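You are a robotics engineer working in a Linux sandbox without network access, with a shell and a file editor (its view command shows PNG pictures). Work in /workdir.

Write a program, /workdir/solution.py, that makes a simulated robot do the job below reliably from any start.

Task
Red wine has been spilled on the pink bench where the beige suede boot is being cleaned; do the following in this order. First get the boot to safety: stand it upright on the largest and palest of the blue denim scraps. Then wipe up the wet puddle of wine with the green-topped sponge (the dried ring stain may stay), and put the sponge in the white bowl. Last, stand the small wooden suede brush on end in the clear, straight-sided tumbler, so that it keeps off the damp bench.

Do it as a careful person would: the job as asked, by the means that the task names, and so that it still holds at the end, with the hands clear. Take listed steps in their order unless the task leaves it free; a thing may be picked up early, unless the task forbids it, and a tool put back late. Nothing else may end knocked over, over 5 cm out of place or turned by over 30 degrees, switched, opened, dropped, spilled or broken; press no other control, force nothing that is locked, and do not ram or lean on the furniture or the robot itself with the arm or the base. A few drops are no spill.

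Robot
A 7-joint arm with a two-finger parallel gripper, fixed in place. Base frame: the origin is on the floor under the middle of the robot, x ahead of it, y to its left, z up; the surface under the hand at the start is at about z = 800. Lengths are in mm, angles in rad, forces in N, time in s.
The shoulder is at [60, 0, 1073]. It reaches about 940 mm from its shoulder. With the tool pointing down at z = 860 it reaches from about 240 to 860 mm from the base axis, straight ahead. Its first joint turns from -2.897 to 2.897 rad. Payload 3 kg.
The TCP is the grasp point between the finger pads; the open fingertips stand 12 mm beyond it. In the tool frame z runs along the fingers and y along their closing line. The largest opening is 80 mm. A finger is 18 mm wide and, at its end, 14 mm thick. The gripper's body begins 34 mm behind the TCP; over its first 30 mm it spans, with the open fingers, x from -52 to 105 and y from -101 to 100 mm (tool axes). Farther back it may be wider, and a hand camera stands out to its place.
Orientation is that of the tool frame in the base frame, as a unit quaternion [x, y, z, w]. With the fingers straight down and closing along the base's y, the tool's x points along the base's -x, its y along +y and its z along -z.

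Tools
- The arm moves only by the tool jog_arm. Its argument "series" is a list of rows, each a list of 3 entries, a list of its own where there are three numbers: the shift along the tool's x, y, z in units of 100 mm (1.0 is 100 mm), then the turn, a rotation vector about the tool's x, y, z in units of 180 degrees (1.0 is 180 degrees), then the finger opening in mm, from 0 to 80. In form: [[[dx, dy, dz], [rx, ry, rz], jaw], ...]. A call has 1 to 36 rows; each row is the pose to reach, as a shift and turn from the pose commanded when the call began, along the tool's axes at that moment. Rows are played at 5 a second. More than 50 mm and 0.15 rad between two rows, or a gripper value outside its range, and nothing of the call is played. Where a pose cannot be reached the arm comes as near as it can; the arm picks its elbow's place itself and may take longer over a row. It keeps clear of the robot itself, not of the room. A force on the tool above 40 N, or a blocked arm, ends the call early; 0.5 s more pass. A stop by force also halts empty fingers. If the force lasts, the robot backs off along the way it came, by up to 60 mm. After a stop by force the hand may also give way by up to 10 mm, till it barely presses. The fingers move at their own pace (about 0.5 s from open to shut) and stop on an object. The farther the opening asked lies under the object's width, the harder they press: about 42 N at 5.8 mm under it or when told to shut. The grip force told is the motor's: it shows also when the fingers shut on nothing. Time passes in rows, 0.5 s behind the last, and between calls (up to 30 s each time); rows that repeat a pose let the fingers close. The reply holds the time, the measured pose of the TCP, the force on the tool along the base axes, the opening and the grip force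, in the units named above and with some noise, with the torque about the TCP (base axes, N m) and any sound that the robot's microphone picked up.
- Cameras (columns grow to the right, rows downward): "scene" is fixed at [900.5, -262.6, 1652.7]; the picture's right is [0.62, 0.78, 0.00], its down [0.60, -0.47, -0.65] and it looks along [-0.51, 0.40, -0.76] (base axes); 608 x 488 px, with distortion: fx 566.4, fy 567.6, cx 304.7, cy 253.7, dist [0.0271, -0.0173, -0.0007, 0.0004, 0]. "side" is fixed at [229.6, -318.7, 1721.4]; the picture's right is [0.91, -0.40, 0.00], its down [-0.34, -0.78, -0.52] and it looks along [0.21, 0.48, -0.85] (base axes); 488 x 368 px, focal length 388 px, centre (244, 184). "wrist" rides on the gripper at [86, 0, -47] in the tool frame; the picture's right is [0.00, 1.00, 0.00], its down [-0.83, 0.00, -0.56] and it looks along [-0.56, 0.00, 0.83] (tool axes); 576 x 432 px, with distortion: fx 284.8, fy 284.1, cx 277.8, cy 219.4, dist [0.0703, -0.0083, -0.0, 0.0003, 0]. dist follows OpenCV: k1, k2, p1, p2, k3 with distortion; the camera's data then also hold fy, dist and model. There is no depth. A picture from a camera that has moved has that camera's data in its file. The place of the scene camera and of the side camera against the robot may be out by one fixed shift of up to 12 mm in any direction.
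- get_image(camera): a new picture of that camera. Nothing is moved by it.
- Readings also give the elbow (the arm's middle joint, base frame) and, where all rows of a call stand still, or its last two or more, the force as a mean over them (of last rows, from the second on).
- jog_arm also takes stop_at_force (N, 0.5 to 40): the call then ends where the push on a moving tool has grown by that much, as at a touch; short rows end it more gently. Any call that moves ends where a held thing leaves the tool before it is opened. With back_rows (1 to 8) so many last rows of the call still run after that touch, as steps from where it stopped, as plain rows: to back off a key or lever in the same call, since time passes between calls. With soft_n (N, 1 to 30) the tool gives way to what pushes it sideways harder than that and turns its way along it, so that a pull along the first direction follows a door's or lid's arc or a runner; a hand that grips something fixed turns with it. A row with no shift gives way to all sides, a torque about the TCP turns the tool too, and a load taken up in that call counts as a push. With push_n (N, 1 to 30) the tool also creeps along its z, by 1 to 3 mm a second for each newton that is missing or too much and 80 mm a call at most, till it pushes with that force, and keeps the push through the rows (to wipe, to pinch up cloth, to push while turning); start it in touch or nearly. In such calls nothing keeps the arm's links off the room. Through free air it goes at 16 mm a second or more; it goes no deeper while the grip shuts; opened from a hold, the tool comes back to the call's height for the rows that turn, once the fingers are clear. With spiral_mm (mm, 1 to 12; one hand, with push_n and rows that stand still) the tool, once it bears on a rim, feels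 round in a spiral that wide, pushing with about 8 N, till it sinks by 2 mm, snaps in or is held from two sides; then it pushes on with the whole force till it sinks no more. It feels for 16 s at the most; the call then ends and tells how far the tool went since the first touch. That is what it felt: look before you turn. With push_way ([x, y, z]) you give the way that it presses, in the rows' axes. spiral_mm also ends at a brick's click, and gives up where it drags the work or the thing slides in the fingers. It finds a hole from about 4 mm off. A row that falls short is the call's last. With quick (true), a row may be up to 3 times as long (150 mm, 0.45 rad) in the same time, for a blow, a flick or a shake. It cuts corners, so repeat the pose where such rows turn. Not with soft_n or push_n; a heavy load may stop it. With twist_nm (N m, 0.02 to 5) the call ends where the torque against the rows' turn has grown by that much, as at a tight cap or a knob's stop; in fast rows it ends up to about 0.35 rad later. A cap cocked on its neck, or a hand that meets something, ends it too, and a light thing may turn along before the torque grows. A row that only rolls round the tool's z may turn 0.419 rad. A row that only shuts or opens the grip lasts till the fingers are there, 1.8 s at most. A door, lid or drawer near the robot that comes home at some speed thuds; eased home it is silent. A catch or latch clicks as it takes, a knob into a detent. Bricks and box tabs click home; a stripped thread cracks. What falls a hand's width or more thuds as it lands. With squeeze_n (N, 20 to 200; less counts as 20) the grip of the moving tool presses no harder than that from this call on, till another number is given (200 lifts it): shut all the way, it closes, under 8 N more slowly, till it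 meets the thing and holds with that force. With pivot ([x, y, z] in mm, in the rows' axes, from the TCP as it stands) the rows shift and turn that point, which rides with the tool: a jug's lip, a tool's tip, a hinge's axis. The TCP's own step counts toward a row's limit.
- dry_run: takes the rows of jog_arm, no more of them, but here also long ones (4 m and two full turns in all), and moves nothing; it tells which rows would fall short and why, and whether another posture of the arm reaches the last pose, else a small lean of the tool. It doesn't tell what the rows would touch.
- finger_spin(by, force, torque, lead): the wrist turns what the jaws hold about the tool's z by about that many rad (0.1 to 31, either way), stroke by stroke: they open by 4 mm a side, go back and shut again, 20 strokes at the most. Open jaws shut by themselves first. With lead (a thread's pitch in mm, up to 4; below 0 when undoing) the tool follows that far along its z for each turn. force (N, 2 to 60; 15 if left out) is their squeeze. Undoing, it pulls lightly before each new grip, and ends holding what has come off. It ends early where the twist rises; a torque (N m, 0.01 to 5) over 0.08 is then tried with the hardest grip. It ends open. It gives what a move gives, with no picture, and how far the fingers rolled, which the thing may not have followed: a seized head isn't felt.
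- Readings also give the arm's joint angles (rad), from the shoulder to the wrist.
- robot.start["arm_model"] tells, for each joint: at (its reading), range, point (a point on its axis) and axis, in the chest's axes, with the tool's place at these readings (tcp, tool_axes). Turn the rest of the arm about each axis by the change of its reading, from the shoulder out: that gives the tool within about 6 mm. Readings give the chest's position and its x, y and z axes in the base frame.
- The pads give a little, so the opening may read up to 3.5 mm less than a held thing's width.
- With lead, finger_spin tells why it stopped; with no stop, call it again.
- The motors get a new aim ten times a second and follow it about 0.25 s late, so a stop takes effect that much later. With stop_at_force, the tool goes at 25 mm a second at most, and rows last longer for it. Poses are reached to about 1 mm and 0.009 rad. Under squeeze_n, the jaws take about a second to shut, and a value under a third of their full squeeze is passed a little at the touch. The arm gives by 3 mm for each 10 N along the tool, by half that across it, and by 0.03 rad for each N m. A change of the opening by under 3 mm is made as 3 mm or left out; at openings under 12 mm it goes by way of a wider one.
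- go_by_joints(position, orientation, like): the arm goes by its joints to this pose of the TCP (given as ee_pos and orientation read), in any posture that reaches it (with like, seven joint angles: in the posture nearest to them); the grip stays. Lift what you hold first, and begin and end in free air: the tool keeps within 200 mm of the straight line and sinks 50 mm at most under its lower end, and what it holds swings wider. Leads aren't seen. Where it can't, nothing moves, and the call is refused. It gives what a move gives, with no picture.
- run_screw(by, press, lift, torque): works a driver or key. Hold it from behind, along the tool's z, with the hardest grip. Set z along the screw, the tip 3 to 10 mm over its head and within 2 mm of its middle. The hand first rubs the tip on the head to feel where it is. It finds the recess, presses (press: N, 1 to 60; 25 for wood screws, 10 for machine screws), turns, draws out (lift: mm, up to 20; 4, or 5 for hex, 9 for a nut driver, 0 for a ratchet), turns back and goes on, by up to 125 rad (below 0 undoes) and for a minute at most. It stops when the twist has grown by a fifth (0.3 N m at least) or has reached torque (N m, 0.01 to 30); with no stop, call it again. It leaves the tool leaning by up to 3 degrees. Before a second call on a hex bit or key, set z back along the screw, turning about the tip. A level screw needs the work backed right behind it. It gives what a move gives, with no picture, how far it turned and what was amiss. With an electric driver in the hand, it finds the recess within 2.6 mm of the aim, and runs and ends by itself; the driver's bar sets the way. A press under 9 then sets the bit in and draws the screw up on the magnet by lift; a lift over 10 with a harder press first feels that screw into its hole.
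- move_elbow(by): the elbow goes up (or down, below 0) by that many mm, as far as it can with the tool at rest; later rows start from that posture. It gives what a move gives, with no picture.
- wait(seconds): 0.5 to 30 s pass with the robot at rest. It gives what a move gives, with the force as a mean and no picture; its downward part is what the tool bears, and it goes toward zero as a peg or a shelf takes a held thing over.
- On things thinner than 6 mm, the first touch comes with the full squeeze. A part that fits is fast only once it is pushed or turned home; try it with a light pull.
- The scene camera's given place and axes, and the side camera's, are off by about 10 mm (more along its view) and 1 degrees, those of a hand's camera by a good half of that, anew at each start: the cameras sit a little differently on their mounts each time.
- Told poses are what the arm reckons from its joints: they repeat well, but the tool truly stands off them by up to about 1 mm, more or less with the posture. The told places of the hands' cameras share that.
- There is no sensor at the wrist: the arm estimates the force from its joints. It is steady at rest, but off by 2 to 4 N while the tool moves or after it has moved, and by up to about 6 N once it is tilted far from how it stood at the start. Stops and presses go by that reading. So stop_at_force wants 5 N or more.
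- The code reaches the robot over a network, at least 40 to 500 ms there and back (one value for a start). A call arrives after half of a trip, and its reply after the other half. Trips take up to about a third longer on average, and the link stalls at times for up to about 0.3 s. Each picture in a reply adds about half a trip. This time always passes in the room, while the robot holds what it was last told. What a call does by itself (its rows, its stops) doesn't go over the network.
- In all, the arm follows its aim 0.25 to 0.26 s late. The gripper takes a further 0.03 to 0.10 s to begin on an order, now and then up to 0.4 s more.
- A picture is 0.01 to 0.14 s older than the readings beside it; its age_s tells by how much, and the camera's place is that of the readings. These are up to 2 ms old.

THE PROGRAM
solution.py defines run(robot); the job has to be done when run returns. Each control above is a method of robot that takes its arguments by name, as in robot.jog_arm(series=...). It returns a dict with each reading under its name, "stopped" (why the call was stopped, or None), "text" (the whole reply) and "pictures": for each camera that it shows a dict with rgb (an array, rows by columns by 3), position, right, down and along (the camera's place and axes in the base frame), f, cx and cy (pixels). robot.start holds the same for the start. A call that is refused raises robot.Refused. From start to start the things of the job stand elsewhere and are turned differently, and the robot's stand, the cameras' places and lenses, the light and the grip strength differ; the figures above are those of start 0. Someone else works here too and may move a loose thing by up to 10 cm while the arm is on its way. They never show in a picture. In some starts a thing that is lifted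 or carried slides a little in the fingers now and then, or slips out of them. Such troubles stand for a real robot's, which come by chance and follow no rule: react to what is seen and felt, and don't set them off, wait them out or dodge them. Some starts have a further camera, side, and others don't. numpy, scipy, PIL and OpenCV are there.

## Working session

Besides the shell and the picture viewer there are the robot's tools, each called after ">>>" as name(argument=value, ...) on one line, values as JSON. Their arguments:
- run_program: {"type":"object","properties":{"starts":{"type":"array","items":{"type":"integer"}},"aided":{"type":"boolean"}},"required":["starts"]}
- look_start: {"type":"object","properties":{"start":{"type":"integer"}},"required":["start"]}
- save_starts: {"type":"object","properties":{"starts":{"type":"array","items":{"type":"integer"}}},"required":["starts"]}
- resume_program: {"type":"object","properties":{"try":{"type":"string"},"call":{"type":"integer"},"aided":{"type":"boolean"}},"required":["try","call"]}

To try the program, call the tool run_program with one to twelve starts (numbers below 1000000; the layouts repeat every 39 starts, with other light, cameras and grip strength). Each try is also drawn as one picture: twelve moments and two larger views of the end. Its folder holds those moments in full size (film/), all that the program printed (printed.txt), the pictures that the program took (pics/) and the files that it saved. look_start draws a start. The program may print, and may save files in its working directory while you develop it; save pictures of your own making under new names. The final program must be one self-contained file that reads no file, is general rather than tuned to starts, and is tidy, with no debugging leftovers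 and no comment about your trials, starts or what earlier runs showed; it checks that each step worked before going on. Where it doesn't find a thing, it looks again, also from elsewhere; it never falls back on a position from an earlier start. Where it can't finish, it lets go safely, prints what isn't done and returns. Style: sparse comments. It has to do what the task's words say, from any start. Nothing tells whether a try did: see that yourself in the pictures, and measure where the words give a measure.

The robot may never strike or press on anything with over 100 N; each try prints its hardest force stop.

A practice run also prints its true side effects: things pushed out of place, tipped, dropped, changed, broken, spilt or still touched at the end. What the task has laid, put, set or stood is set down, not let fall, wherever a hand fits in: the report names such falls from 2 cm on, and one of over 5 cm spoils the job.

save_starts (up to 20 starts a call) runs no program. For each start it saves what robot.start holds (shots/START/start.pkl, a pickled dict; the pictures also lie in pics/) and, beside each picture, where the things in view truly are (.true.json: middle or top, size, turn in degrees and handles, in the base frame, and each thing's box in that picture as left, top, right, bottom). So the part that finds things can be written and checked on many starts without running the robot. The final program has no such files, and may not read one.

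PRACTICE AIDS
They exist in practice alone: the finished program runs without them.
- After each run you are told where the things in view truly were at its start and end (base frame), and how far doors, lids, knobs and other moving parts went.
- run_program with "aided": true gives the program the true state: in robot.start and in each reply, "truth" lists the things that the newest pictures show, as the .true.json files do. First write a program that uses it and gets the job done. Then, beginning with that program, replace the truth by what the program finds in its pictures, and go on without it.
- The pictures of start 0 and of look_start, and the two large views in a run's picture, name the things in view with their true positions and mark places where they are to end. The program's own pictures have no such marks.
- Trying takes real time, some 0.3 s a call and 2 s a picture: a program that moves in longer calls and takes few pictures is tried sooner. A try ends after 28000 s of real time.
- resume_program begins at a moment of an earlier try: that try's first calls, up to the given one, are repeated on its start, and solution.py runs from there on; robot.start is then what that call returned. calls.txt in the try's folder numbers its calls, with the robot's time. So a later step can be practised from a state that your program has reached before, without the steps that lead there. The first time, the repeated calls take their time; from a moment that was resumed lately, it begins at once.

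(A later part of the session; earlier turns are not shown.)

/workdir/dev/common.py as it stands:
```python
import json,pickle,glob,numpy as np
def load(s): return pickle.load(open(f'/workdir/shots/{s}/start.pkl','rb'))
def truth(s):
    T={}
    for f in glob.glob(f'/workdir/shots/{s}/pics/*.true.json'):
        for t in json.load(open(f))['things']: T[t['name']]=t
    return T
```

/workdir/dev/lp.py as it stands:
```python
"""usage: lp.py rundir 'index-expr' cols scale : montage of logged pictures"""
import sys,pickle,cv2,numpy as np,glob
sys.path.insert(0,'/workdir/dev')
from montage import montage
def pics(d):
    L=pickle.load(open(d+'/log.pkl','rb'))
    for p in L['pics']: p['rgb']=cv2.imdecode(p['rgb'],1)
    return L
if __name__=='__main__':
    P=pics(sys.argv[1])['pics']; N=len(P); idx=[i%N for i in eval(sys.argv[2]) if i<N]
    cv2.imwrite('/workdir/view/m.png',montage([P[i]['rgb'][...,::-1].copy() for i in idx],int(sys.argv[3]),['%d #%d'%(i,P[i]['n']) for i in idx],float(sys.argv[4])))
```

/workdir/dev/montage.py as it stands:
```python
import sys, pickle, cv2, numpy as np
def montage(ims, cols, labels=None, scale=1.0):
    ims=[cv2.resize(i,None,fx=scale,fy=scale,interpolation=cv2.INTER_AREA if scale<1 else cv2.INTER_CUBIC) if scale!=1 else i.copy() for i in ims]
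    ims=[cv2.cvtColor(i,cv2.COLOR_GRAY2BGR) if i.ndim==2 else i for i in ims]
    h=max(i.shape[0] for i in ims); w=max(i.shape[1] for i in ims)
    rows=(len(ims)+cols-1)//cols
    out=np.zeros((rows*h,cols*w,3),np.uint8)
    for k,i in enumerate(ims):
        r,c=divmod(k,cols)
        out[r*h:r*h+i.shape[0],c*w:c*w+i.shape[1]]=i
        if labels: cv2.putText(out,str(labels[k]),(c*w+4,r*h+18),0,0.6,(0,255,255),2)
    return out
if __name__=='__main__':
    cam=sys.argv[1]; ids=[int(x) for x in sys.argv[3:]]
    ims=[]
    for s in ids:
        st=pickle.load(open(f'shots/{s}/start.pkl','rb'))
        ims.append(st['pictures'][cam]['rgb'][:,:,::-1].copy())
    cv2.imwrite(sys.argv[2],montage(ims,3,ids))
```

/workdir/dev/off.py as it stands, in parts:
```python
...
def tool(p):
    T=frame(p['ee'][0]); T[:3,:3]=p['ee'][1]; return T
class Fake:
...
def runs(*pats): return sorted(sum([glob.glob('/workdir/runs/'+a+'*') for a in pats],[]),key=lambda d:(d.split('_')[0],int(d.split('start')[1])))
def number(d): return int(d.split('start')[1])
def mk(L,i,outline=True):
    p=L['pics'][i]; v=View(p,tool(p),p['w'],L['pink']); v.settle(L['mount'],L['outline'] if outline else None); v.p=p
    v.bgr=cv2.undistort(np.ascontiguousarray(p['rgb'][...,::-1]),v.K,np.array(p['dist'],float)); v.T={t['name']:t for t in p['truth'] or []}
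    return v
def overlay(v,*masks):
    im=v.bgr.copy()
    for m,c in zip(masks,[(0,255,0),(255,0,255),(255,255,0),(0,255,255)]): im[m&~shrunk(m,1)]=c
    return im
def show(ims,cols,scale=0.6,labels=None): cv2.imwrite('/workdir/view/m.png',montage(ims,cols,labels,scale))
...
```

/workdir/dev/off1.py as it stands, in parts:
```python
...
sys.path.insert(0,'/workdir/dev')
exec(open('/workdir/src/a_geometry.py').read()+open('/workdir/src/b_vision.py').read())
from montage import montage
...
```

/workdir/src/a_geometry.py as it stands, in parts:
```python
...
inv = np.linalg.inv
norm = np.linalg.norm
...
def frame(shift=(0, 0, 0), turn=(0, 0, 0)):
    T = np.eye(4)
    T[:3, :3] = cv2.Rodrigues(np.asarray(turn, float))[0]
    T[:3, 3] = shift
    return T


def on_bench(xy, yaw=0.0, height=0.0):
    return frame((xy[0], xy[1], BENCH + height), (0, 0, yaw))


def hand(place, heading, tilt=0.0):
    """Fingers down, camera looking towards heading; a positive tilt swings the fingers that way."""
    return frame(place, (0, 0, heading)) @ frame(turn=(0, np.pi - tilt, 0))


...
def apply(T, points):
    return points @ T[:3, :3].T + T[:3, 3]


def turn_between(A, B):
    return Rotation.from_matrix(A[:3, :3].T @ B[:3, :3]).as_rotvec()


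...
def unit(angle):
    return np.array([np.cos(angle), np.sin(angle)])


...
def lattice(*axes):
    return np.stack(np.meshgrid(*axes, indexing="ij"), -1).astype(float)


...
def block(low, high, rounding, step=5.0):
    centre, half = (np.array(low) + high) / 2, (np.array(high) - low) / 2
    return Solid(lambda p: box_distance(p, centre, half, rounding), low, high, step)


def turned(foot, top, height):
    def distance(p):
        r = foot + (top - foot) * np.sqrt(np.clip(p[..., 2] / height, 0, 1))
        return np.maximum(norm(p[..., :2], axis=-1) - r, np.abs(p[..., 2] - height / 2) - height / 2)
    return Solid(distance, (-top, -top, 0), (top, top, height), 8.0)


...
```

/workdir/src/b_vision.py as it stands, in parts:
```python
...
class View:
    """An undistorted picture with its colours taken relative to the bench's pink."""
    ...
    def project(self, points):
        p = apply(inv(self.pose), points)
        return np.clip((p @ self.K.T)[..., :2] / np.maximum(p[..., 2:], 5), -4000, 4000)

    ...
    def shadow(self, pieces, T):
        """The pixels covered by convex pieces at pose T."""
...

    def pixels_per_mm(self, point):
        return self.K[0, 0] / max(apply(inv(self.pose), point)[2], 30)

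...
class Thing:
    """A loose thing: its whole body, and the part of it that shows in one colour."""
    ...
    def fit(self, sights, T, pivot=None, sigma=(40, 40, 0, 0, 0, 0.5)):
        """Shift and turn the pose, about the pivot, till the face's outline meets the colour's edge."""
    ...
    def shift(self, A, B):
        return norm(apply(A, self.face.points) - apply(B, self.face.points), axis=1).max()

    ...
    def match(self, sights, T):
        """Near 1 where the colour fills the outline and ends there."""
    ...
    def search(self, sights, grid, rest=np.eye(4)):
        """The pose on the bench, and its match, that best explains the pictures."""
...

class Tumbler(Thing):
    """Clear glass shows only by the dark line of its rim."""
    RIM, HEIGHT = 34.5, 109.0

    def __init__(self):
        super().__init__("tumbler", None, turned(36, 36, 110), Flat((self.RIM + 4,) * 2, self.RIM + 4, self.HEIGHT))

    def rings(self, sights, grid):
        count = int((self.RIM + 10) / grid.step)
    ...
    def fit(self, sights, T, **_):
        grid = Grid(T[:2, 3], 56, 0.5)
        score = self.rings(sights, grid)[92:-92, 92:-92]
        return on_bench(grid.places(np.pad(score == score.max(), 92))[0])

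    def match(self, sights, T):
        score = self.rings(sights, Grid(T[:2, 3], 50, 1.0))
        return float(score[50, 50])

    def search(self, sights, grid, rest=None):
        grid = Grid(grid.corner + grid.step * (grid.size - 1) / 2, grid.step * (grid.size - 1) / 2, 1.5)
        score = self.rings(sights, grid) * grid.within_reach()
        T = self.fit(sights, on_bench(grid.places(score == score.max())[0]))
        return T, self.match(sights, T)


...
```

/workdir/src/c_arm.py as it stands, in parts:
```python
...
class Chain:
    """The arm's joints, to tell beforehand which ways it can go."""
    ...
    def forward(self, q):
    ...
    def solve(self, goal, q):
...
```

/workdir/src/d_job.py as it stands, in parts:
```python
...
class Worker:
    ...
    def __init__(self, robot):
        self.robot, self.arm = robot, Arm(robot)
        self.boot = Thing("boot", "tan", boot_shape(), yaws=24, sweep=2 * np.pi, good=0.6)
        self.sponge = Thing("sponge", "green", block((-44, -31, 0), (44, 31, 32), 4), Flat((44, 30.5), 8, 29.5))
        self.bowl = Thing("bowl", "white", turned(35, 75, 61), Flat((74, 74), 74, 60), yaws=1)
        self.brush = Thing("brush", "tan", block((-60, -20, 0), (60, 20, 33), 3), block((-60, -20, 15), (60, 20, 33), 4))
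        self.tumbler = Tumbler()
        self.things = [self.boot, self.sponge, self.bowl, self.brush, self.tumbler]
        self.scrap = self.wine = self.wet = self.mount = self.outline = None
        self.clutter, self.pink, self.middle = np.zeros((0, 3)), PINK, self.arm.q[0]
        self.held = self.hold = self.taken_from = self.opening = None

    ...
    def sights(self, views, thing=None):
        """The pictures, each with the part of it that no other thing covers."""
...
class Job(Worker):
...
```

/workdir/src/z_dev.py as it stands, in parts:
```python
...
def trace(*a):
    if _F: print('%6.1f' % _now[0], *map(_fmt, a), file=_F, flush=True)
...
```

```bash
cd /workdir && python3 dev/sum.py 012 | awk '/^==/{n=0} n++<32' | cut -c1-170
```

```text
== 012_start7 layout 7  248.9 
   99.2    choose 24 evals 1 cost 12.97 strain 0.04 <-50.0 0.0 25.0 174.4 -0.0 44.5> 0
   127.6 spot tumbler False <451.5 305.5 800.0 0.0 0.0 0.0> err [1.5 0.5] yaw  m 0.24
   127.6 watch tumbler inf
   139.2 spot tumbler False <451.5 305.5 800.0 0.0 0.0 0.0> err [1.5 0.5] yaw  m 0.22
   139.2 watch tumbler inf
   150.4 spot tumbler False <451.5 305.5 800.0 0.0 0.0 0.0> err [1.5 0.5] yaw  m 0.18
   150.4 watch tumbler inf
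   162.0 spot tumbler False <451.5 305.5 800.0 0.0 0.0 0.0> err [1.5 0.5] yaw  m 0.18
   162.0 watch tumbler inf
   163.5 !! stand_brush Trouble the brush does not go into the tumbler
   183.9 let_go
   196.3 brush_in_tumbler False
== 012_start8 layout 8  783.6 
   141.9 check_hold brush off [4. 9. 4.] tilt 90 w 40.10
   157.0 spot tumbler False <301.0 -101.5 800.0 0.0 0.0 0.0> err [0.  0.5] yaw  m 0.21
   157.0 watch tumbler inf
   176.1 check_hold brush off [3. 9. 2.] tilt 88 w 40.10
   181.0 !! stand_brush Trouble the brush does not go into the tumbler
   203.2 let_go
   216.2 brush_in_tumbler False
   248.4 spot tumbler False <301.5 -101.0 800.0 0.0 0.0 0.0> err [-0.5  0. ] yaw  m 0.46
   248.4 watch tumbler inf
   261.8 spot tumbler False <301.5 -101.0 800.0 0.0 0.0 0.0> err [-0.5  0. ] yaw  m 0.50
   261.8 watch tumbler inf
   275.3 spot tumbler False <301.5 -101.0 800.0 0.0 0.0 0.0> err [-0.5  0. ] yaw  m 0.47
   275.3 watch tumbler inf
   288.9 spot tumbler False <301.5 -101.0 800.0 0.0 0.0 0.0> err [-0.5  0. ] yaw  m 0.51
   288.9 watch tumbler inf
   290.9 !! stand_brush Trouble the brush does not go into the tumbler
   313.9 let_go
   327.1 brush_in_tumbler False
   359.7 spot tumbler False <302.0 -101.0 800.0 0.0 0.0 0.0> err [0. 0.] yaw  m 0.51
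   359.7 watch tumbler inf
   373.7 spot tumbler False <301.5 -101.5 800.0 0.0 0.0 0.0> err [-0.5 -0.5] yaw  m 0.44
   373.7 watch tumbler inf
   387.3 spot tumbler False <301.5 -101.0 800.0 0.0 0.0 0.0> err [-0.5  0. ] yaw  m 0.54
   387.3 watch tumbler inf
   400.8 spot tumbler False <301.5 -101.0 800.0 0.0 0.0 0.0> err [-0.5  0. ] yaw  m 0.48
   400.8 watch tumbler inf
   402.9 !! stand_brush Trouble the brush does not go into the tumbler
   426.5 let_go
   439.7 brush_in_tumbler False
   472.7 spot tumbler False <301.5 -101.0 800.0 0.0 0.0 0.0> err [-0.5  0. ] yaw  m 0.46
   472.7 watch tumbler inf
== 012_start9 layout 9  290.4 
   36.9    choose 1200 evals 1 cost 5.11 strain 0.00 0 0 False
   56.3    choose 54 evals 2 cost 6.68 strain 0.04 <0.0 0.0 24.0 -167.7 -1.7 16.8> 0
   66.1 spot sponge True <694.9 -168.5 800.0 0.0 0.0 129.9> err [-13.1   5.5] yaw  m 0.81
   69.8    choose 1440 evals 153 cost 3.92 strain 3.56 35 90 False
   98.1 look_for_wine 5
   145.9 check_hold brush off [  3.   1. -13.] tilt 89 w 39.90
   148.9 check_hold brush off [  1.  -4. -10.] tilt 74 w 39.90
   152.8 check_hold brush off [-0. -2. -9.] tilt 111 w 39.90
   171.0 check_hold brush off [  5.  10. -11.] tilt 98 w 39.90
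   171.0 !! stand_brush Trouble the brush does not go into the tumbler
   197.6 let_go
   213.5 brush_in_tumbler False
   238.4 check_hold brush off [ 9. -0.  5.] tilt 56 w 39.90
   241.8 check_hold brush off [9. 0. 3.] tilt 42 w 39.90
== 012_start10 layout 10  545.1 
   106.4 look_for_wine 2
   154.8 check_hold brush off [-5. 16.  4.] tilt 56 w 40.10
   172.8 spot tumbler False <623.0 -10.5 800.0 0.0 0.0 0.0> err [-1.  -0.5] yaw  m 0.61
   172.8 watch tumbler inf
   188.2 spot tumbler False <623.0 -10.0 800.0 0.0 0.0 0.0> err [-1.  0.] yaw  m 0.61
   188.2 watch tumbler inf
   203.6 spot tumbler False <623.0 -10.0 800.0 0.0 0.0 0.0> err [-1.  0.] yaw  m 0.61
   203.6 watch tumbler inf
   218.9 spot tumbler False <623.0 -10.5 800.0 0.0 0.0 0.0> err [-1.  -0.5] yaw  m 0.60
   218.9 watch tumbler inf
   221.3 !! stand_brush Trouble the brush does not go into the tumbler
   222.5    choose 120 evals 7 cost 5.99 strain 1.70 0 0 False
   228.9 check_hold brush off [ -1.  14. -49.] tilt 10 w 40.10
   237.3 lower 37.79
   244.9 let_go
   263.3 brush_in_tumbler False
   298.1 spot tumbler False <623.0 -10.5 800.0 0.0 0.0 0.0> err [-1.  -0.5] yaw  m 0.46
   298.1 watch tumbler inf
   303.7 check_hold brush off [-4. 13.  6.] tilt 56 w 40.10
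   307.6 check_hold brush off [-6. 13.  2.] tilt 41 w 40.10
   315.3 check_hold brush off [-5. 12.  6.] tilt 52 w 40.10
   319.2 check_hold brush off [-7. 13.  3.] tilt 38 w 40.10
   336.7 spot tumbler False <623.0 -10.5 800.0 0.0 0.0 0.0> err [-1.  -0.5] yaw  m 0.56
   336.7 watch tumbler inf
   339.3 !! stand_brush Trouble the brush does not go into the tumbler
   346.6 check_hold brush off [  3.   3. -31.] tilt 6 w 40.10
   365.7 let_go
   383.4 brush_in_tumbler False
   394.1 watch brush 93.07
   401.4 !! stand_brush Trouble stopped in row 5: the arm was blocked (forearm on something outside); the commanded pose is now the
   407.1 let_go
== 012_start11 layout 11  222.7 
   136.1 check_hold brush off [-1. 17. 14.] tilt 89 w 40.00
   147.2 check_hold brush off [-22.  10.   9.] tilt 88 w 40.00
   149.5 check_hold brush off [-15.   8.   4.] tilt 68 w 40.00
   156.6 check_hold brush off [-14.  -7.  -7.] tilt 30 w 40.00
   159.6 check_hold brush off [-15.  -8.   2.] tilt 64 w 40.00
   166.9 lower 57.83
   172.2 check_hold brush off [-12.  -7.  -8.] tilt 30 w 40.00
   175.4 check_hold brush off [-13.  -7.   2.] tilt 66 w 40.00
   182.6 lower 60.85
   184.0 !! stand_brush Trouble the brush does not go into the tumbler
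   184.9 !! carry Trouble there is no clear way for the arm
   194.7 let_go
   204.3 spot brush True <485.4 606.5 800.0 0.0 0.0 0.3> err [156.4 653.5] yaw -14 m 0.87
== 012_start12 layout 12  161.8 
```

```bash
cd /workdir && grep -n "check_hold brush" -B3 runs/012_start11/trace.txt | cut -c1-175 | head -40; cat > /tmp/t.py <<'E'
exec(open('/workdir/dev/off.py').read())
ims=[];lab=[]
for d in ('012_start11','012_start9','012_start10'):
    L=pics('runs/'+d); w=Job(Fake(number(d)))
    idx=[i for i,p in enumerate(L['pics']) if p['held']=='brush']
    for i in [idx[0],idx[1],idx[3],idx[4]]:
        v=mk(L,i); 
        h0=L['pics'][idx[0]]['hold']; h1=L['pics'][i+1]['hold']
        ims.append(overlay(v,v.colours['tan'],v.shadow(w.brush.face.pieces,v.tool@h0),v.shadow(w.brush.face.pieces,v.tool@h1))); lab.append('%s %d'%(d[-2:],i))
show(ims,4,0.68,lab)
E
python3 /tmp/t.py
```

```text
151- 122.4   #78 jog 2 [ 400 -178  850] h-22 t41 F [0.7, 0.6, -0.6] w 40.00 35.70 q [-0.5  0.3  0.   2.3 -0.   1.3 -0. ] 
152- 122.4       ~truth suede brush [353.0, -159.0, 816.0] -> [353.0, -159.0, 841.0] yaw 157.00 tilt 0
153- 122.4   #79 pic 29 wrist
154: 122.4 check_hold brush off [-1. -0. -0.] tilt 0 w 40.00 <20.7 -0.1 51.7 -168.3 0.1 -63.3> cpu 0.1
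--
158- 133.2   #81 jog 6 [ 418  -31 1051] h105 t14 F [0.4, 0.3, -2.9] w 40.00 35.70 q [ 0.1 -0.5 -0.3  2.6  0.1  1.1 -2. ] 
159- 133.2       ~truth suede brush [414.0, -80.0, 1007.0] -> [424.0, -52.0, 1004.0] yaw -75.00 tilt 56
160- 133.2   #82 pic 30 wrist
161: 133.2 check_hold brush off [ 0. -1. -1.] tilt 56 w 40.00 <20.7 -0.1 51.7 -168.3 0.1 -63.3> cpu 0.1
--
166- 136.1   #84 jog 8 [ 332  -53 1042] h105 t48 F [0.7, -0.6, -0.9] w 40.00 36.60 q [ 0.1 -0.5 -0.6  2.6  0.3  1.5 -2.3] 
167- 136.1       ~truth suede brush [424.0, -52.0, 1004.0] -> [330.0, -45.0, 992.0] yaw -85.00 tilt 90
168- 136.1   #85 pic 32 wrist
169: 136.1 check_hold brush off [-1. 17. 14.] tilt 89 w 40.00 <40.6 2.8 45.1 -154.9 -2.3 -82.7> cpu 0.1
--
171- 141.5   #86 jog 18 [ 371   43 1060] h139 t0 F [1.2, 1.1, -0.8] w 40.00 36.20 q [ 0.3 -0.8 -0.1  2.8 -0.1  1.1 -2.2] 
172- 141.5       ~truth suede brush [330.0, -46.0, 992.0] -> [396.0, 22.0, 1021.0] yaw -41.00 tilt 41
173- 141.5   #87 pic 33 wrist
174: 141.5 check_hold brush off [-0. -0.  3.] tilt 41 w 40.00 <21.0 -0.7 53.8 -163.0 -1.1 -68.0> cpu 0.1
--
180- 144.1   #89 jog 5 [ 394   17 1053] h138 t10 F [0.5, 1.2, -1.3] w 40.00 36.30 q [ 0.3 -0.6 -0.3  2.6 -0.   1.2 -2.3] 
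181- 144.1       ~truth suede brush [395.0, 21.0, 1021.0] -> [412.0, 0.0, 1008.0] yaw -42.00 tilt 52
182- 144.1   #90 pic 35 wrist
183: 144.1 check_hold brush off [ 1. -1.  1.] tilt 52 w 40.00 <19.5 -1.2 53.1 -163.9 -1.7 -65.6> cpu 0.1
--
188- 147.2   #92 jog 9 [ 336  -51 1043] h138 t46 F [2.3, 2.5, -0.9] w 40.00 35.40 q [ 0.2 -0.3 -0.6  2.5  0.1  1.7 -2.7] 
189- 147.2       ~truth suede brush [412.0, 0.0, 1008.0] -> [331.0, -47.0, 992.0] yaw -41.00 tilt 88
190- 147.2   #93 pic 37 wrist
191: 147.2 check_hold brush off [-22.  10.   9.] tilt 88 w 40.00 <47.9 -7.8 43.2 -170.7 4.4 -43.9> cpu 0.1
--
193- 149.5   #94 jog 6 [ 268 -111 1070] h137 t27 F [1.1, 2.1, -1.7] w 40.00 36.10 q [ 0.  -0.8 -0.5  2.6 -0.2  1.7 -2.6] 
194- 149.5       ~truth suede brush [331.0, -47.0, 992.0] -> [273.0, -121.0, 1021.0] yaw -51.00 tilt 68
195- 149.5   #95 pic 38 wrist
196: 149.5 check_hold brush off [-15.   8.   4.] tilt 68 w 40.00 <33.9 -3.9 41.9 149.6 1.2 98.9> cpu 0.1
--
202- 156.6   #97 jog 20 [ 323 -142 1051] h-165 t11 F [0.1, -1.2, -2.0] w 40.00 35.70 q [ 0.2 -1.2 -0.8  2.9 -0.7  1.2 -3.4] 
203- 156.6       ~truth suede brush [274.0, -121.0, 1020.0] -> [361.0, -131.0, 1019.0] yaw 15.00 tilt 30
204- 156.6   #98 pic 40 wrist
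205: 156.6 check_hold brush off [-14.  -7.  -7.] tilt 30 w 40.00 <33.9 -3.9 41.9 149.6 1.2 98.9> cpu 0.1
--
```

View /workdir/view/m.png

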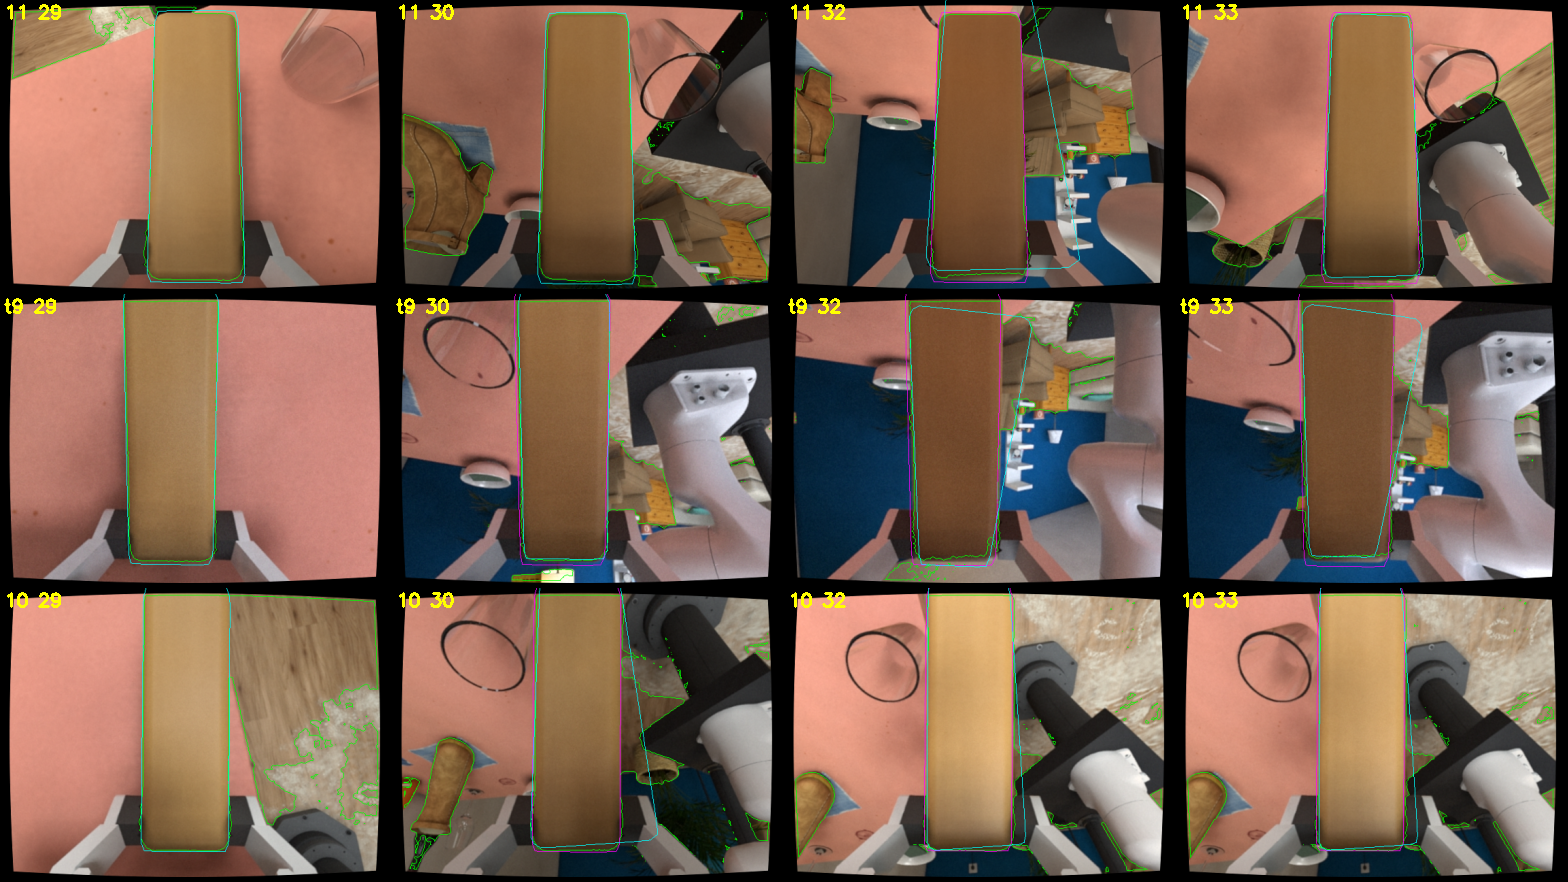

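```bash
cd /workdir && cat > dev/slides.py <<'E'
exec(open('/workdir/dev/off.py').read())
N={'boot':'suede boot','sponge':'sponge','brush':'suede brush'}
for d in runs(*sys.argv[1:]):
    L=pickle.load(open(d+'/log.pkl','rb')); w=None; first=None; out=[]; last=None
    for i,p in enumerate(L['pics']):
        if not p['held']: first=None; continue
        t={t['name']:t for t in p['truth'] or []}.get(N[p['held']])
        if not t: continue
        c=apply(inv(tool(p)),np.array(t['centre']))
        if first is None or first[0]!=p['held']:
            first=(p['held'],apply(p['hold'],np.array({'boot':[0,0,94.],'sponge':[0,0,16.],'brush':[0,0,16.5]}[p['held']]))); last=first[1]
        if norm(c-last)>6: out.append('%s pic %d t%.0f %s w%.0f'%(p['held'],i,p['t'],np.round(c-first[1]),p['w'])); last=c
    print(d.split('/')[-1],'; '.join(out))
E
python3 dev/slides.py 009 010 012; grep -n "blocked" -B8 runs/012_start10/trace.txt | cut -c1-200 | head -24
```

```text
009_start0 
010_start1 
010_start2 
010_start3 
010_start4 
010_start5 
010_start6 
010_start7 
010_start8 boot pic 11 t40 [ 40. -18.  11.] w10
012_start7 
012_start8 
012_start9 sponge pic 17 t70 [-7. -1.  3.] w34
012_start10 
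012_start11 
012_start12 
452- 396.5 reach_over brush cpu 0.0
453- 396.5   #210 pic 86 wrist
454- 396.5 spot brush True <873.8 -212.3 800.0 0.0 0.0 127.1> err [-0.2 -0.3] yaw -180 m 1.00 cpu 0.0
455- 396.5 watch brush 1.89 cpu 0.1
456- 398.7   #211 jog 2 [ 844 -173  865] h127 t41 F [-0.2, 0.2, 0.0] w 61.90 0.20 q [ 0.1  0.9 -0.3  1.4 -0.7  0.4 -1.7] 
457- 398.7   #212 pic 87 wrist
458- 398.7 spot brush True <874.0 -212.6 800.0 0.0 0.0 127.2> err [ 0.  -0.6] yaw -180 m 1.00 cpu 0.0
459- 398.7 watch brush 0.36 cpu 0.1
460: 401.4   #213 jog 10 stop_at_force=10 [ 846 -175  859] h127 t41 F [-0.5, -0.1, 1.9] w 61.90 0.10 q [ 0.1  0.9 -0.3  1.4 -0.7  0.4 -1.7] stopped in row 5: the arm was blocked (forearm on something 
461: 401.4 !! stand_brush Trouble stopped in row 5: the arm was blocked (forearm on something outside); the commanded pose is now the 
--
485- 433.9 reach_over brush cpu 0.0
486- 433.9   #229 pic 93 wrist
487- 433.9 spot brush True <874.1 -212.6 800.0 0.0 0.0 127.1> err [ 0.1 -0.6] yaw -180 m 1.00 cpu 0.0
488- 433.9 watch brush 2.70 cpu 0.1
489- 436.2   #230 jog 2 [ 844 -172  864] h126 t41 F [0.9, 0.8, 0.6] w 61.90 0.10 q [ 0.1  0.9 -0.3  1.4 -0.7  0.4 -1.7]  stops so far=1
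490- 436.2   #231 pic 94 wrist
491- 436.2 spot brush True <874.0 -212.7 800.0 0.0 0.0 127.1> err [ 0.  -0.7] yaw -180 m 1.00 cpu 0.0
492- 436.2 watch brush 0.14 cpu 0.1
493: 439.0   #232 jog 10 stop_at_force=10 [ 849 -174  859] h126 t41 F [-0.5, 2.2, 0.5] w 61.90 0.10 q [ 0.1  0.9 -0.3  1.4 -0.7  0.4 -1.7] stopped in row 6: the arm was blocked; the commanded pose is 
494: 439.0 !! stand_brush Trouble stopped in row 6: the arm was blocked; the commanded pose is now the measured one
--
518- 473.2 reach_over brush cpu 0.0
519- 473.2   #248 pic 100 wrist
```

View /workdir/runs/012_start10/film.png

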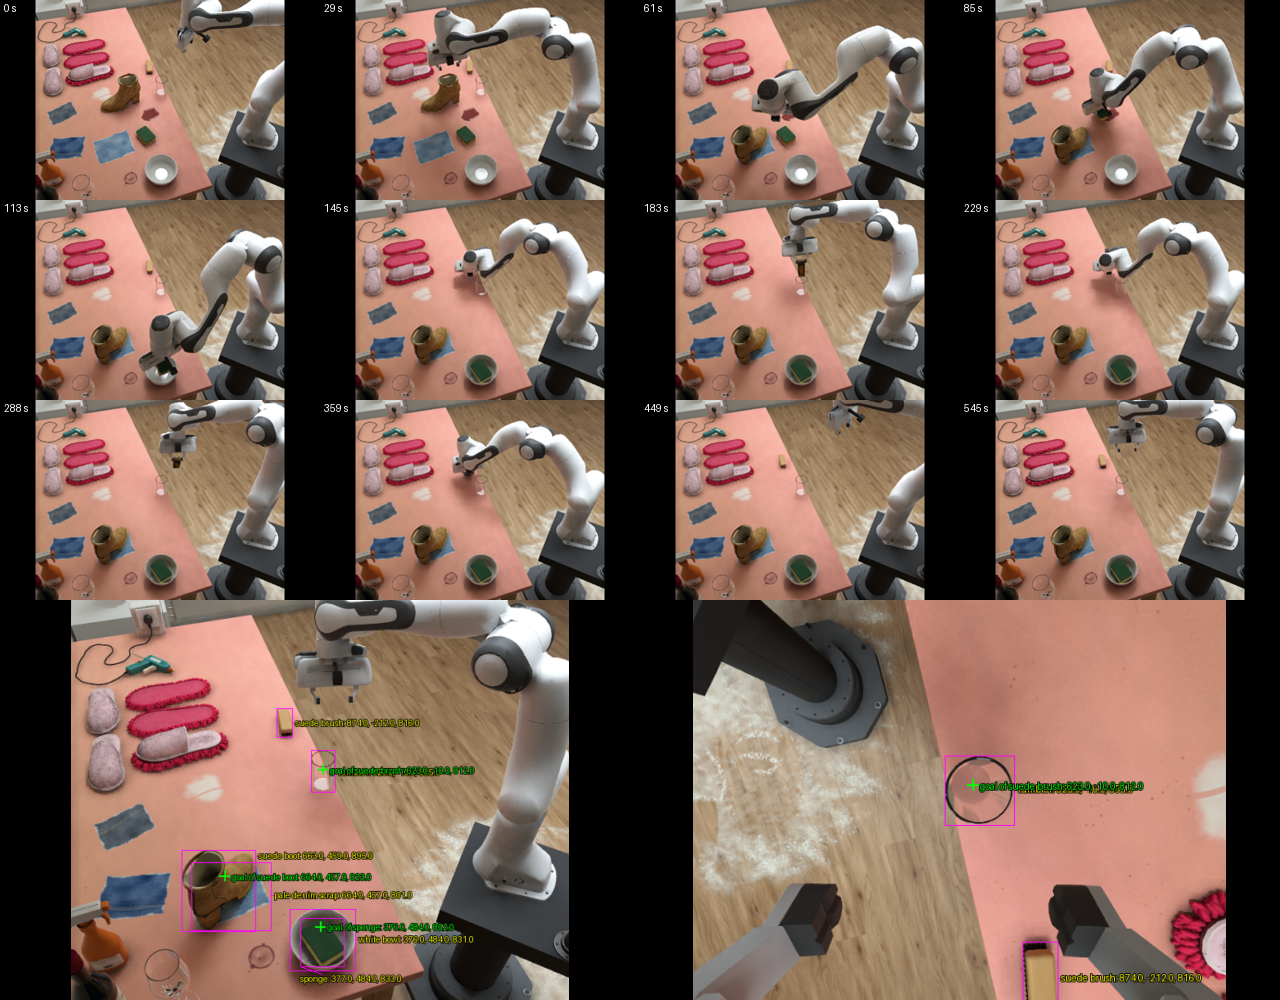

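```bash
cd /workdir && grep -n "blocked" runs/012_start10/calls.txt | cut -c1-300 | head -3; cat > /tmp/t.py <<'E'
exec(open('/workdir/dev/off.py').read())
c=Chain(load(10))
np.set_printoptions(precision=2)
T=hand((846,-175,859),np.radians(127),-0.72)
q,pts=c.solve(T,np.array([0.1,0.9,-0.3,1.4,-0.7,0.4,-1.7])); print(q); _,P,A=c.forward(q); print(P,A,c.low,c.high)
t=apply(on_bench((623,-10)),turned(36,36,110).points); tree=cKDTree(t)
for s in (-70,0,70): print(s,tree.query(np.linspace(P[3],P[4],9)+s*A[5])[0].round())
# draw skeleton in a scene picture at the start
ims=[]
for s in (10,28,0,2):
    st=load(s); c=Chain(st); _,P,A=c.forward(np.array(st['joint angles']))
    for cam in st['pictures']:
        if cam=='wrist': continue
        p=st['pictures'][cam]; v=View(p); im=cv2.undistort(np.ascontiguousarray(p['rgb'][...,::-1]),v.K,np.array(p.get('dist',np.zeros(5)),float))
        for a,b,col in [(P[3],P[4],(0,255,0)),(P[4],P[4]+130*A[5],(0,0,255)),(P[4],P[4]-130*A[5],(255,0,0)),(P[4],P[6],(0,255,255))]:
            u=v.project(np.array([a,b])).astype(int); cv2.line(im,tuple(map(int,u[0])),tuple(map(int,u[1])),col,2)
        ims.append(im)
E
python3 /tmp/t.py; ls runs/012_start10/film
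```

```text
[ 0.05  0.92 -0.33  1.42 -0.7   0.41 -1.71]
[[  59.9     0.   1072.9 ]
 [  59.9     0.   1072.9 ]
 [ 311.5    13.54 1263.63]
 [ 359.99  -10.36 1201.39]
 [ 686.61 -110.77 1007.7 ]
 [ 686.61 -110.77 1007.7 ]
 [ 803.98 -121.66  934.93]] [[ 0.    0.    1.  ]
 [-0.05  1.    0.  ]
 [ 0.8   0.04  0.6 ]
 [ 0.14  0.96 -0.26]
 [ 0.7  -0.28 -0.66]
 [-0.34  0.68 -0.65]
 [ 0.4  -0.53 -0.75]] [-2.86 -1.73 -2.86  0.1  -2.86 -0.58 -3.65] [2.86 1.73 2.86 3.04 2.86 3.12 2.08]
-70 [398. 358. 321. 286. 256. 231. 212. 201. 199.]
0 [371. 328. 286. 246. 210. 178. 153. 135. 130.]
70 [355. 308. 262. 217. 174. 135. 102.  77.  61.]
00_0s.png
01_29s.png
02_61s.png
03_85s.png
04_113s.png
05_145s.png
06_183s.png
07_229s.png
08_288s.png
09_359s.png
10_449s.png
11_545s.png
```

```bash
cd /workdir && cat >> /tmp/t.py <<'E'
import re
ims=[]
L=open('runs/012_start10/trace.txt').read().splitlines()
st=load(10); c=Chain(st); p=st['pictures']['scene']; v=View(p)
for f in ('05_145s','07_229s','11_545s','03_85s'):
    t=float(f.split('_')[1][:-1]); best=min([l for l in L if ' q [' in l],key=lambda l:abs(float(l.split()[0])-t)); print(f,best[:150])
    q=np.array(re.search(r' q \[(.*?)\]',best)[1].split(),float); _,P,A=c.forward(q)
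    im=cv2.imread('runs/012_start10/film/%s.png'%f); im=cv2.resize(im,p['rgb'].shape[1::-1]); im=cv2.undistort(im,v.K,np.array(p['dist'],float))
    for a,b,col in [(P[3],P[4],(0,255,0)),(P[4],P[4]+130*A[5],(0,0,255)),(P[4],P[4]-130*A[5],(255,0,0)),(P[4],P[6],(0,255,255))]:
        u=v.project(np.array([a,b])).astype(int); cv2.line(im,tuple(map(int,u[0])),tuple(map(int,u[1])),col,2)
    ims.append(im)
show(ims,2,1.0)
E
python3 /tmp/t.py | tail -4
```

```text
05_145s  145.2   #75 jog 10 stop_at_force=10 [ 775 -137  825] h122 t34 F [-1.5, 0.0, -1.1] w 61.90 0.10 q [-0.3  0.8  0.2  1.6 -1.2  0.6 -1.4] 
07_229s  228.9   #123 jog 26 [ 776 -131  855] h119 t42 F [-1.7, 1.6, -1.1] w 40.10 39.60 q [-0.2  0.7  0.1  1.6 -1.3  0.7 -1.3] 
11_545s  545.1   #284 jog 3 [ 610  -51 1100] h-58 t25 F [-0.4, -0.8, -1.4] w 79.90 0.10 q [-0.1  0.2 -0.1  1.7  0.3  1.5  0.7]  hardest press of base, trunk o
03_85s   85.1   #47 jog 7 [639 218 851] h-30 t0 F [-0.7, 0.0, 1.1] w 34.10 9.10 q [ 0.4  0.5 -0.   2.   0.   0.7  0.9] 
```

View /workdir/view/m.png

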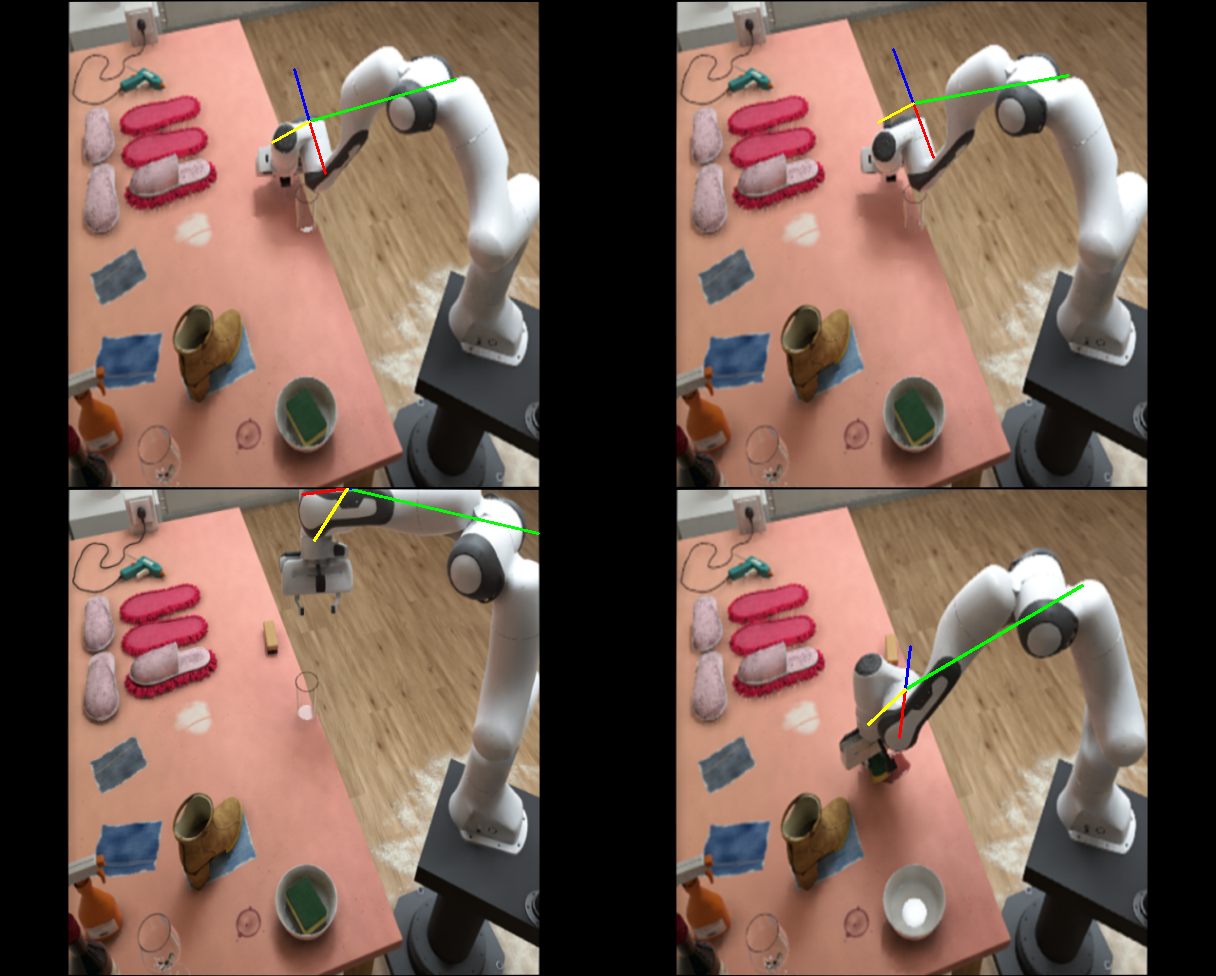

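```bash
cd /workdir && grep -o "hardest press.*" runs/012_start10/trace.txt | tail -1 | cut -c1-200; cat > /tmp/t.py <<'E'
exec(open('/workdir/dev/off.py').read())
ims=[];lab=[]
for d in runs('012'):
    L=pics(d); w=Job(Fake(number(d))); n=0
    for i,p in enumerate(L['pics']):
        if p['held']=='brush' and 960<p['ee'][0][2]<1000 and n<1:
            v=mk(L,i); n+=1; P=on_bench(v.T['tumbler']['centre'][:2]); w.held,w.hold=w.brush,p['hold']; w.brush.pose=P
            s=w.sights([v],w.tumbler)
            im=overlay(v,s[0][1])
            for u in v.project(apply(P,np.c_[unit(np.linspace(0,6.28,30)).T*34.5,np.full(30,109)])).astype(int): cv2.circle(im,tuple(map(int,u)),2,(255,255,0),-1)
            ims.append(im); lab.append('%s %d %.2f'%(d[-2:],i,w.tumbler.match(s,w.tumbler.fit(s,P))))
show(ims,3,0.8,lab)
E
python3 /tmp/t.py
```

```text
hardest press of base, trunk or arm so far=45 N stops so far=4
```

View /workdir/view/m.png

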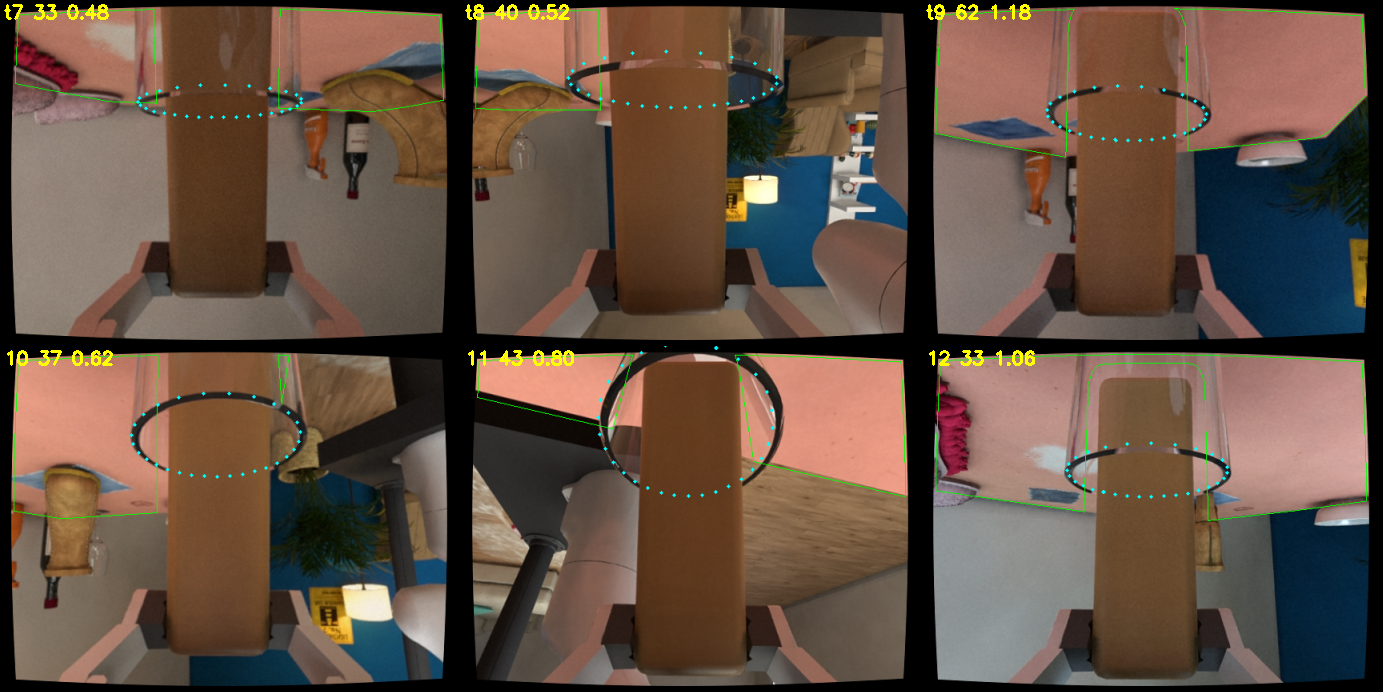

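```bash
cd /workdir && cat > dev/moves.py <<'E'
"""things that moved while not held"""
import sys,re,glob,numpy as np
for d in sorted(sum([glob.glob('/workdir/runs/'+a+'*') for a in sys.argv[1:]],[]),key=lambda d:(d.split('_')[0],int(d.split('start')[1]))):
    try: L=open(d+'/trace.txt').read().splitlines()
    except Exception: continue
    sq=0; out=[]; prev=0; last=''
    for l in L:
        m=re.search(r'\] w (\S+) (\S+) q',l)
        if m: prev,sq=sq,float(m[2]); last=l
        m=re.search(r'~truth (.*?) \[(.*?)\] -> \[(.*?)\]',l)
        if m:
            a,b=(np.array(m[k].split(','),float) for k in (2,3))
            if m[1] in('tumbler','white bowl','pale denim scrap') or (sq<2 and prev<2): out.append('%s %s %s'%(l.split()[0],m[1],(b-a).astype(int)))
    if out: print(d.split('/')[-1],'; '.join(out)[:300])
E
python3 dev/moves.py 009 010 012
```

```text
010_start8 43.6 pale denim scrap [14 31  0]; 45.0 suede boot [-1 -8 -3]
012_start7 104.3 mop sole [ 117 -117    0]; 104.3 mop sole [-117  117    0]; 104.3 mop sole [ 117 -117    0]; 105.5 mop sole [-117  117    0]; 105.5 mop sole [ 117 -117    0]; 105.5 mop sole [-117  117    0]; 105.5 mop sole [ 117 -117    0]; 108.5 mop sole [-117  117    0]; 108.5 mop sole [ 117 -117    0]; 108
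012_start8 121.2 mop sole [   0 -165    0]; 121.2 mop sole [  0 165   0]; 121.2 mop sole [   0 -165    0]; 124.7 mop sole [  0 165   0]; 124.7 mop sole [   0 -165    0]; 124.7 mop sole [  0 165   0]; 124.7 mop sole [   0 -165    0]; 671.3 suede brush [ 36 -38   0]
012_start10 394.1 suede brush [ 53 -41   0]; 394.1 suede brush [ 19 -15   0]
```

```bash
cd /workdir && python3 - <<'E'
p='/workdir/src/b_vision.py'; s=open(p).read()
s=s.replace('''    def pixels_per_mm(self, point):''','''    def sample(self, image, points, beyond=0.0):
        pixels = np.moveaxis(self.project(points), -1, 0)[::-1]
        return ndimage.map_coordinates(np.where(self.framed, image, beyond), pixels, order=1, cval=beyond)

    def edges(self, across, down):
        steps = norm(cv2.Sobel(self.tones, -1, across, down), axis=-1)
        return cv2.GaussianBlur(np.tanh(steps / 0.5), (0, 0), 1.2)

    def pixels_per_mm(self, point):''')
s=s.replace('''class Tumbler(Thing):''','''class Brush(Thing):
    def __init__(self):
        super().__init__("brush", "tan", block((-60, -20, 0), (60, 20, 33), 3), block((-60, -20, 15), (60, 20, 33), 4))

    def seat(self, view, hold):
        """Between the pads it can only slide and swing: the hold that lays its back's outline on edges."""
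        sides = lattice(np.linspace(-55, 55, 16), (-20, 20), [30]).reshape(-1, 3)
        ends = lattice((-60, 60), np.linspace(-12, 12, 4), [30]).reshape(-1, 3)
        slides = lattice(np.arange(-24, 25, 1.5), [0], np.arange(-24, 25, 1.5)).reshape(-1, 1, 3)
        across, down, best = view.edges(1, 0), view.edges(0, 1), (-np.inf, hold)
        for swing in np.arange(-30, 31) * 0.03:
            H = frame(turn=(0, swing, 0)) @ hold
            along = view.sample(across, apply(view.tool, apply(H, sides) + slides), np.nan)
            score = np.nansum(along, 1) / np.maximum(np.isfinite(along).sum(1), 14)
            score += 0.5 * view.sample(down, apply(view.tool, apply(H, ends) + slides), 0.3).mean(1)
            score -= 0.08 * np.tanh(norm(slides[:, 0], axis=1) / 6 + abs(swing) / 0.1)
            best = max(best, (score.max(), frame(slides[score.argmax(), 0]) @ H), key=lambda found: found[0])
        self.score = best[0]
        return best[1]


class Tumbler(Thing):''')
open(p,'w').write(s)
p='/workdir/src/d_job.py'; s=open(p).read()
s=s.replace('''        self.brush = Thing("brush", "tan", block((-60, -20, 0), (60, 20, 33), 3), block((-60, -20, 15), (60, 20, 33), 4))
        self.tumbler = Tumbler()
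''','''        self.brush, self.tumbler = Brush(), Tumbler()
''')
open(p,'w').write(s)
E
cat > /tmp/t.py <<'E'
exec(open('/workdir/dev/off.py').read())
b=Brush(); rng=np.random.default_rng(0)
for d in runs('012','010'):
    L=pics(d); idx=[i for i,p in enumerate(L['pics']) if p['held']=='brush']
    if not idx: continue
    h=L['pics'][idx[0]]['hold']; o=[]
    for i in idx[:5]:
        if i>idx[0]+5: break
        v=mk(L,i); t=time.time()
        h1=b.seat(v,h); dt=time.time()-t; s=b.score
        h2=b.seat(v,frame((rng.uniform(-10,10),0,rng.uniform(-10,10)),(0,rng.uniform(-.4,.4),0))@h)
        o.append('%.0f/%.0f(%.2f)'%(b.shift(h,h1),b.shift(h,h2),s))
    print(d[-10:],*o,'%.1f'%dt)
E
python3 /tmp/t.py
```

```text
010_start2 5/5(1.06) 3/4(1.18) 3/6(1.11) 3/4(1.20) 7/6(1.18) 0.2
010_start3 3/6(1.10) 3/6(1.05) 3/5(1.06) 2/4(1.16) 2/3(1.14) 0.2
010_start4 3/7(0.91) 3/11(0.74) 3/12(0.75) 3/7(0.96) 23/26(1.02) 0.2
010_start5 2/9(0.83) 2/12(0.85) 2/12(0.85) 3/3(0.88) 0/3(0.94) 0.2
010_start6 2/7(0.94) 2/4(0.95) 2/6(0.95) 2/3(0.93) 2/8(0.93) 0.2
012_start7 8/7(1.04) 8/8(1.11) 8/7(1.09) 9/10(1.15) 6/6(1.12) 0.2
012_start8 5/8(0.96) 5/5(0.90) 5/5(0.87) 4/4(0.89) 5/6(0.85) 0.2
012_start9 4/4(1.01) 4/5(1.01) 4/5(1.00) 7/7(0.95) 7/6(0.99) 0.2
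12_start10 5/5(1.06) 5/4(0.99) 5/6(0.99) 5/7(0.97) 5/7(0.98) 0.2
12_start11 5/6(1.04) 5/5(1.16) 5/6(1.14) 6/3(1.26) 4/5(1.09) 0.2
12_start12 6/7(1.13) 5/5(1.15) 5/6(1.13) 5/6(1.18) 2/6(1.07) 0.2
```

```bash
cd /workdir && cat > /tmp/t.py <<'E'
exec(open('/workdir/dev/off.py').read())
b=Brush(); ims=[]
for d,k in (('010_start4',1),('010_start4',4),('010_start5',1),('012_start7',1),('012_start8',0),('012_start11',3)):
    L=pics('runs/'+d); idx=[i for i,p in enumerate(L['pics']) if p['held']=='brush']
    h=L['pics'][idx[0]]['hold']; v=mk(L,idx[k]); h1=b.seat(v,h)
    D=inv(h)@h1; print(d,D[:3,3],np.degrees(turn_between(h,h1)), 'true off', apply(inv(v.tool@h),np.array(v.T['suede brush']['centre'])))
    im=np.clip(np.stack([v.edges(1,0),v.edges(0,1),v.edges(0,1)],-1)*160+v.bgr*0.5,0,255).astype(np.uint8)
    P=np.vstack([lattice(np.linspace(-55, 55, 16), (-20, 20), [30]).reshape(-1, 3),lattice((-60, 60), np.linspace(-12, 12, 4), [30]).reshape(-1, 3)])
    for H,c in ((h,(0,255,0)),(h1,(0,0,255))):
        for u in v.project(apply(v.tool@H,P)).astype(int): cv2.circle(im,tuple(map(int,u)),1,c,-1)
    ims.append(im[:,130:440])
show(ims,3,1.3)
E
python3 /tmp/t.py
```

```text
010_start4 [ 0.8  0.  -1.5] [ 0.  -1.7 -0. ] true off [-1.4 -0.7 17. ]
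010_start4 [22.9  0.1 -1.5] [ 0.  -1.7 -0. ] true off [-1.6 -1.  17. ]
010_start5 [-1.3 -0.   0.7] [0. 0. 0.] true off [-0.2  0.6 16.5]
012_start7 [ 0.1  0.  -6.2] [0.  1.7 0. ] true off [ 0.9 -0.  16.5]
012_start8 [-2.5  0.  -4.8] [0. 0. 0.] true off [ 0.9  0.  16.5]
012_start11 [ 2.3 -0.  -2.7] [ 0.   1.7 -0. ] true off [ 0.7 -0.4 17.5]
```

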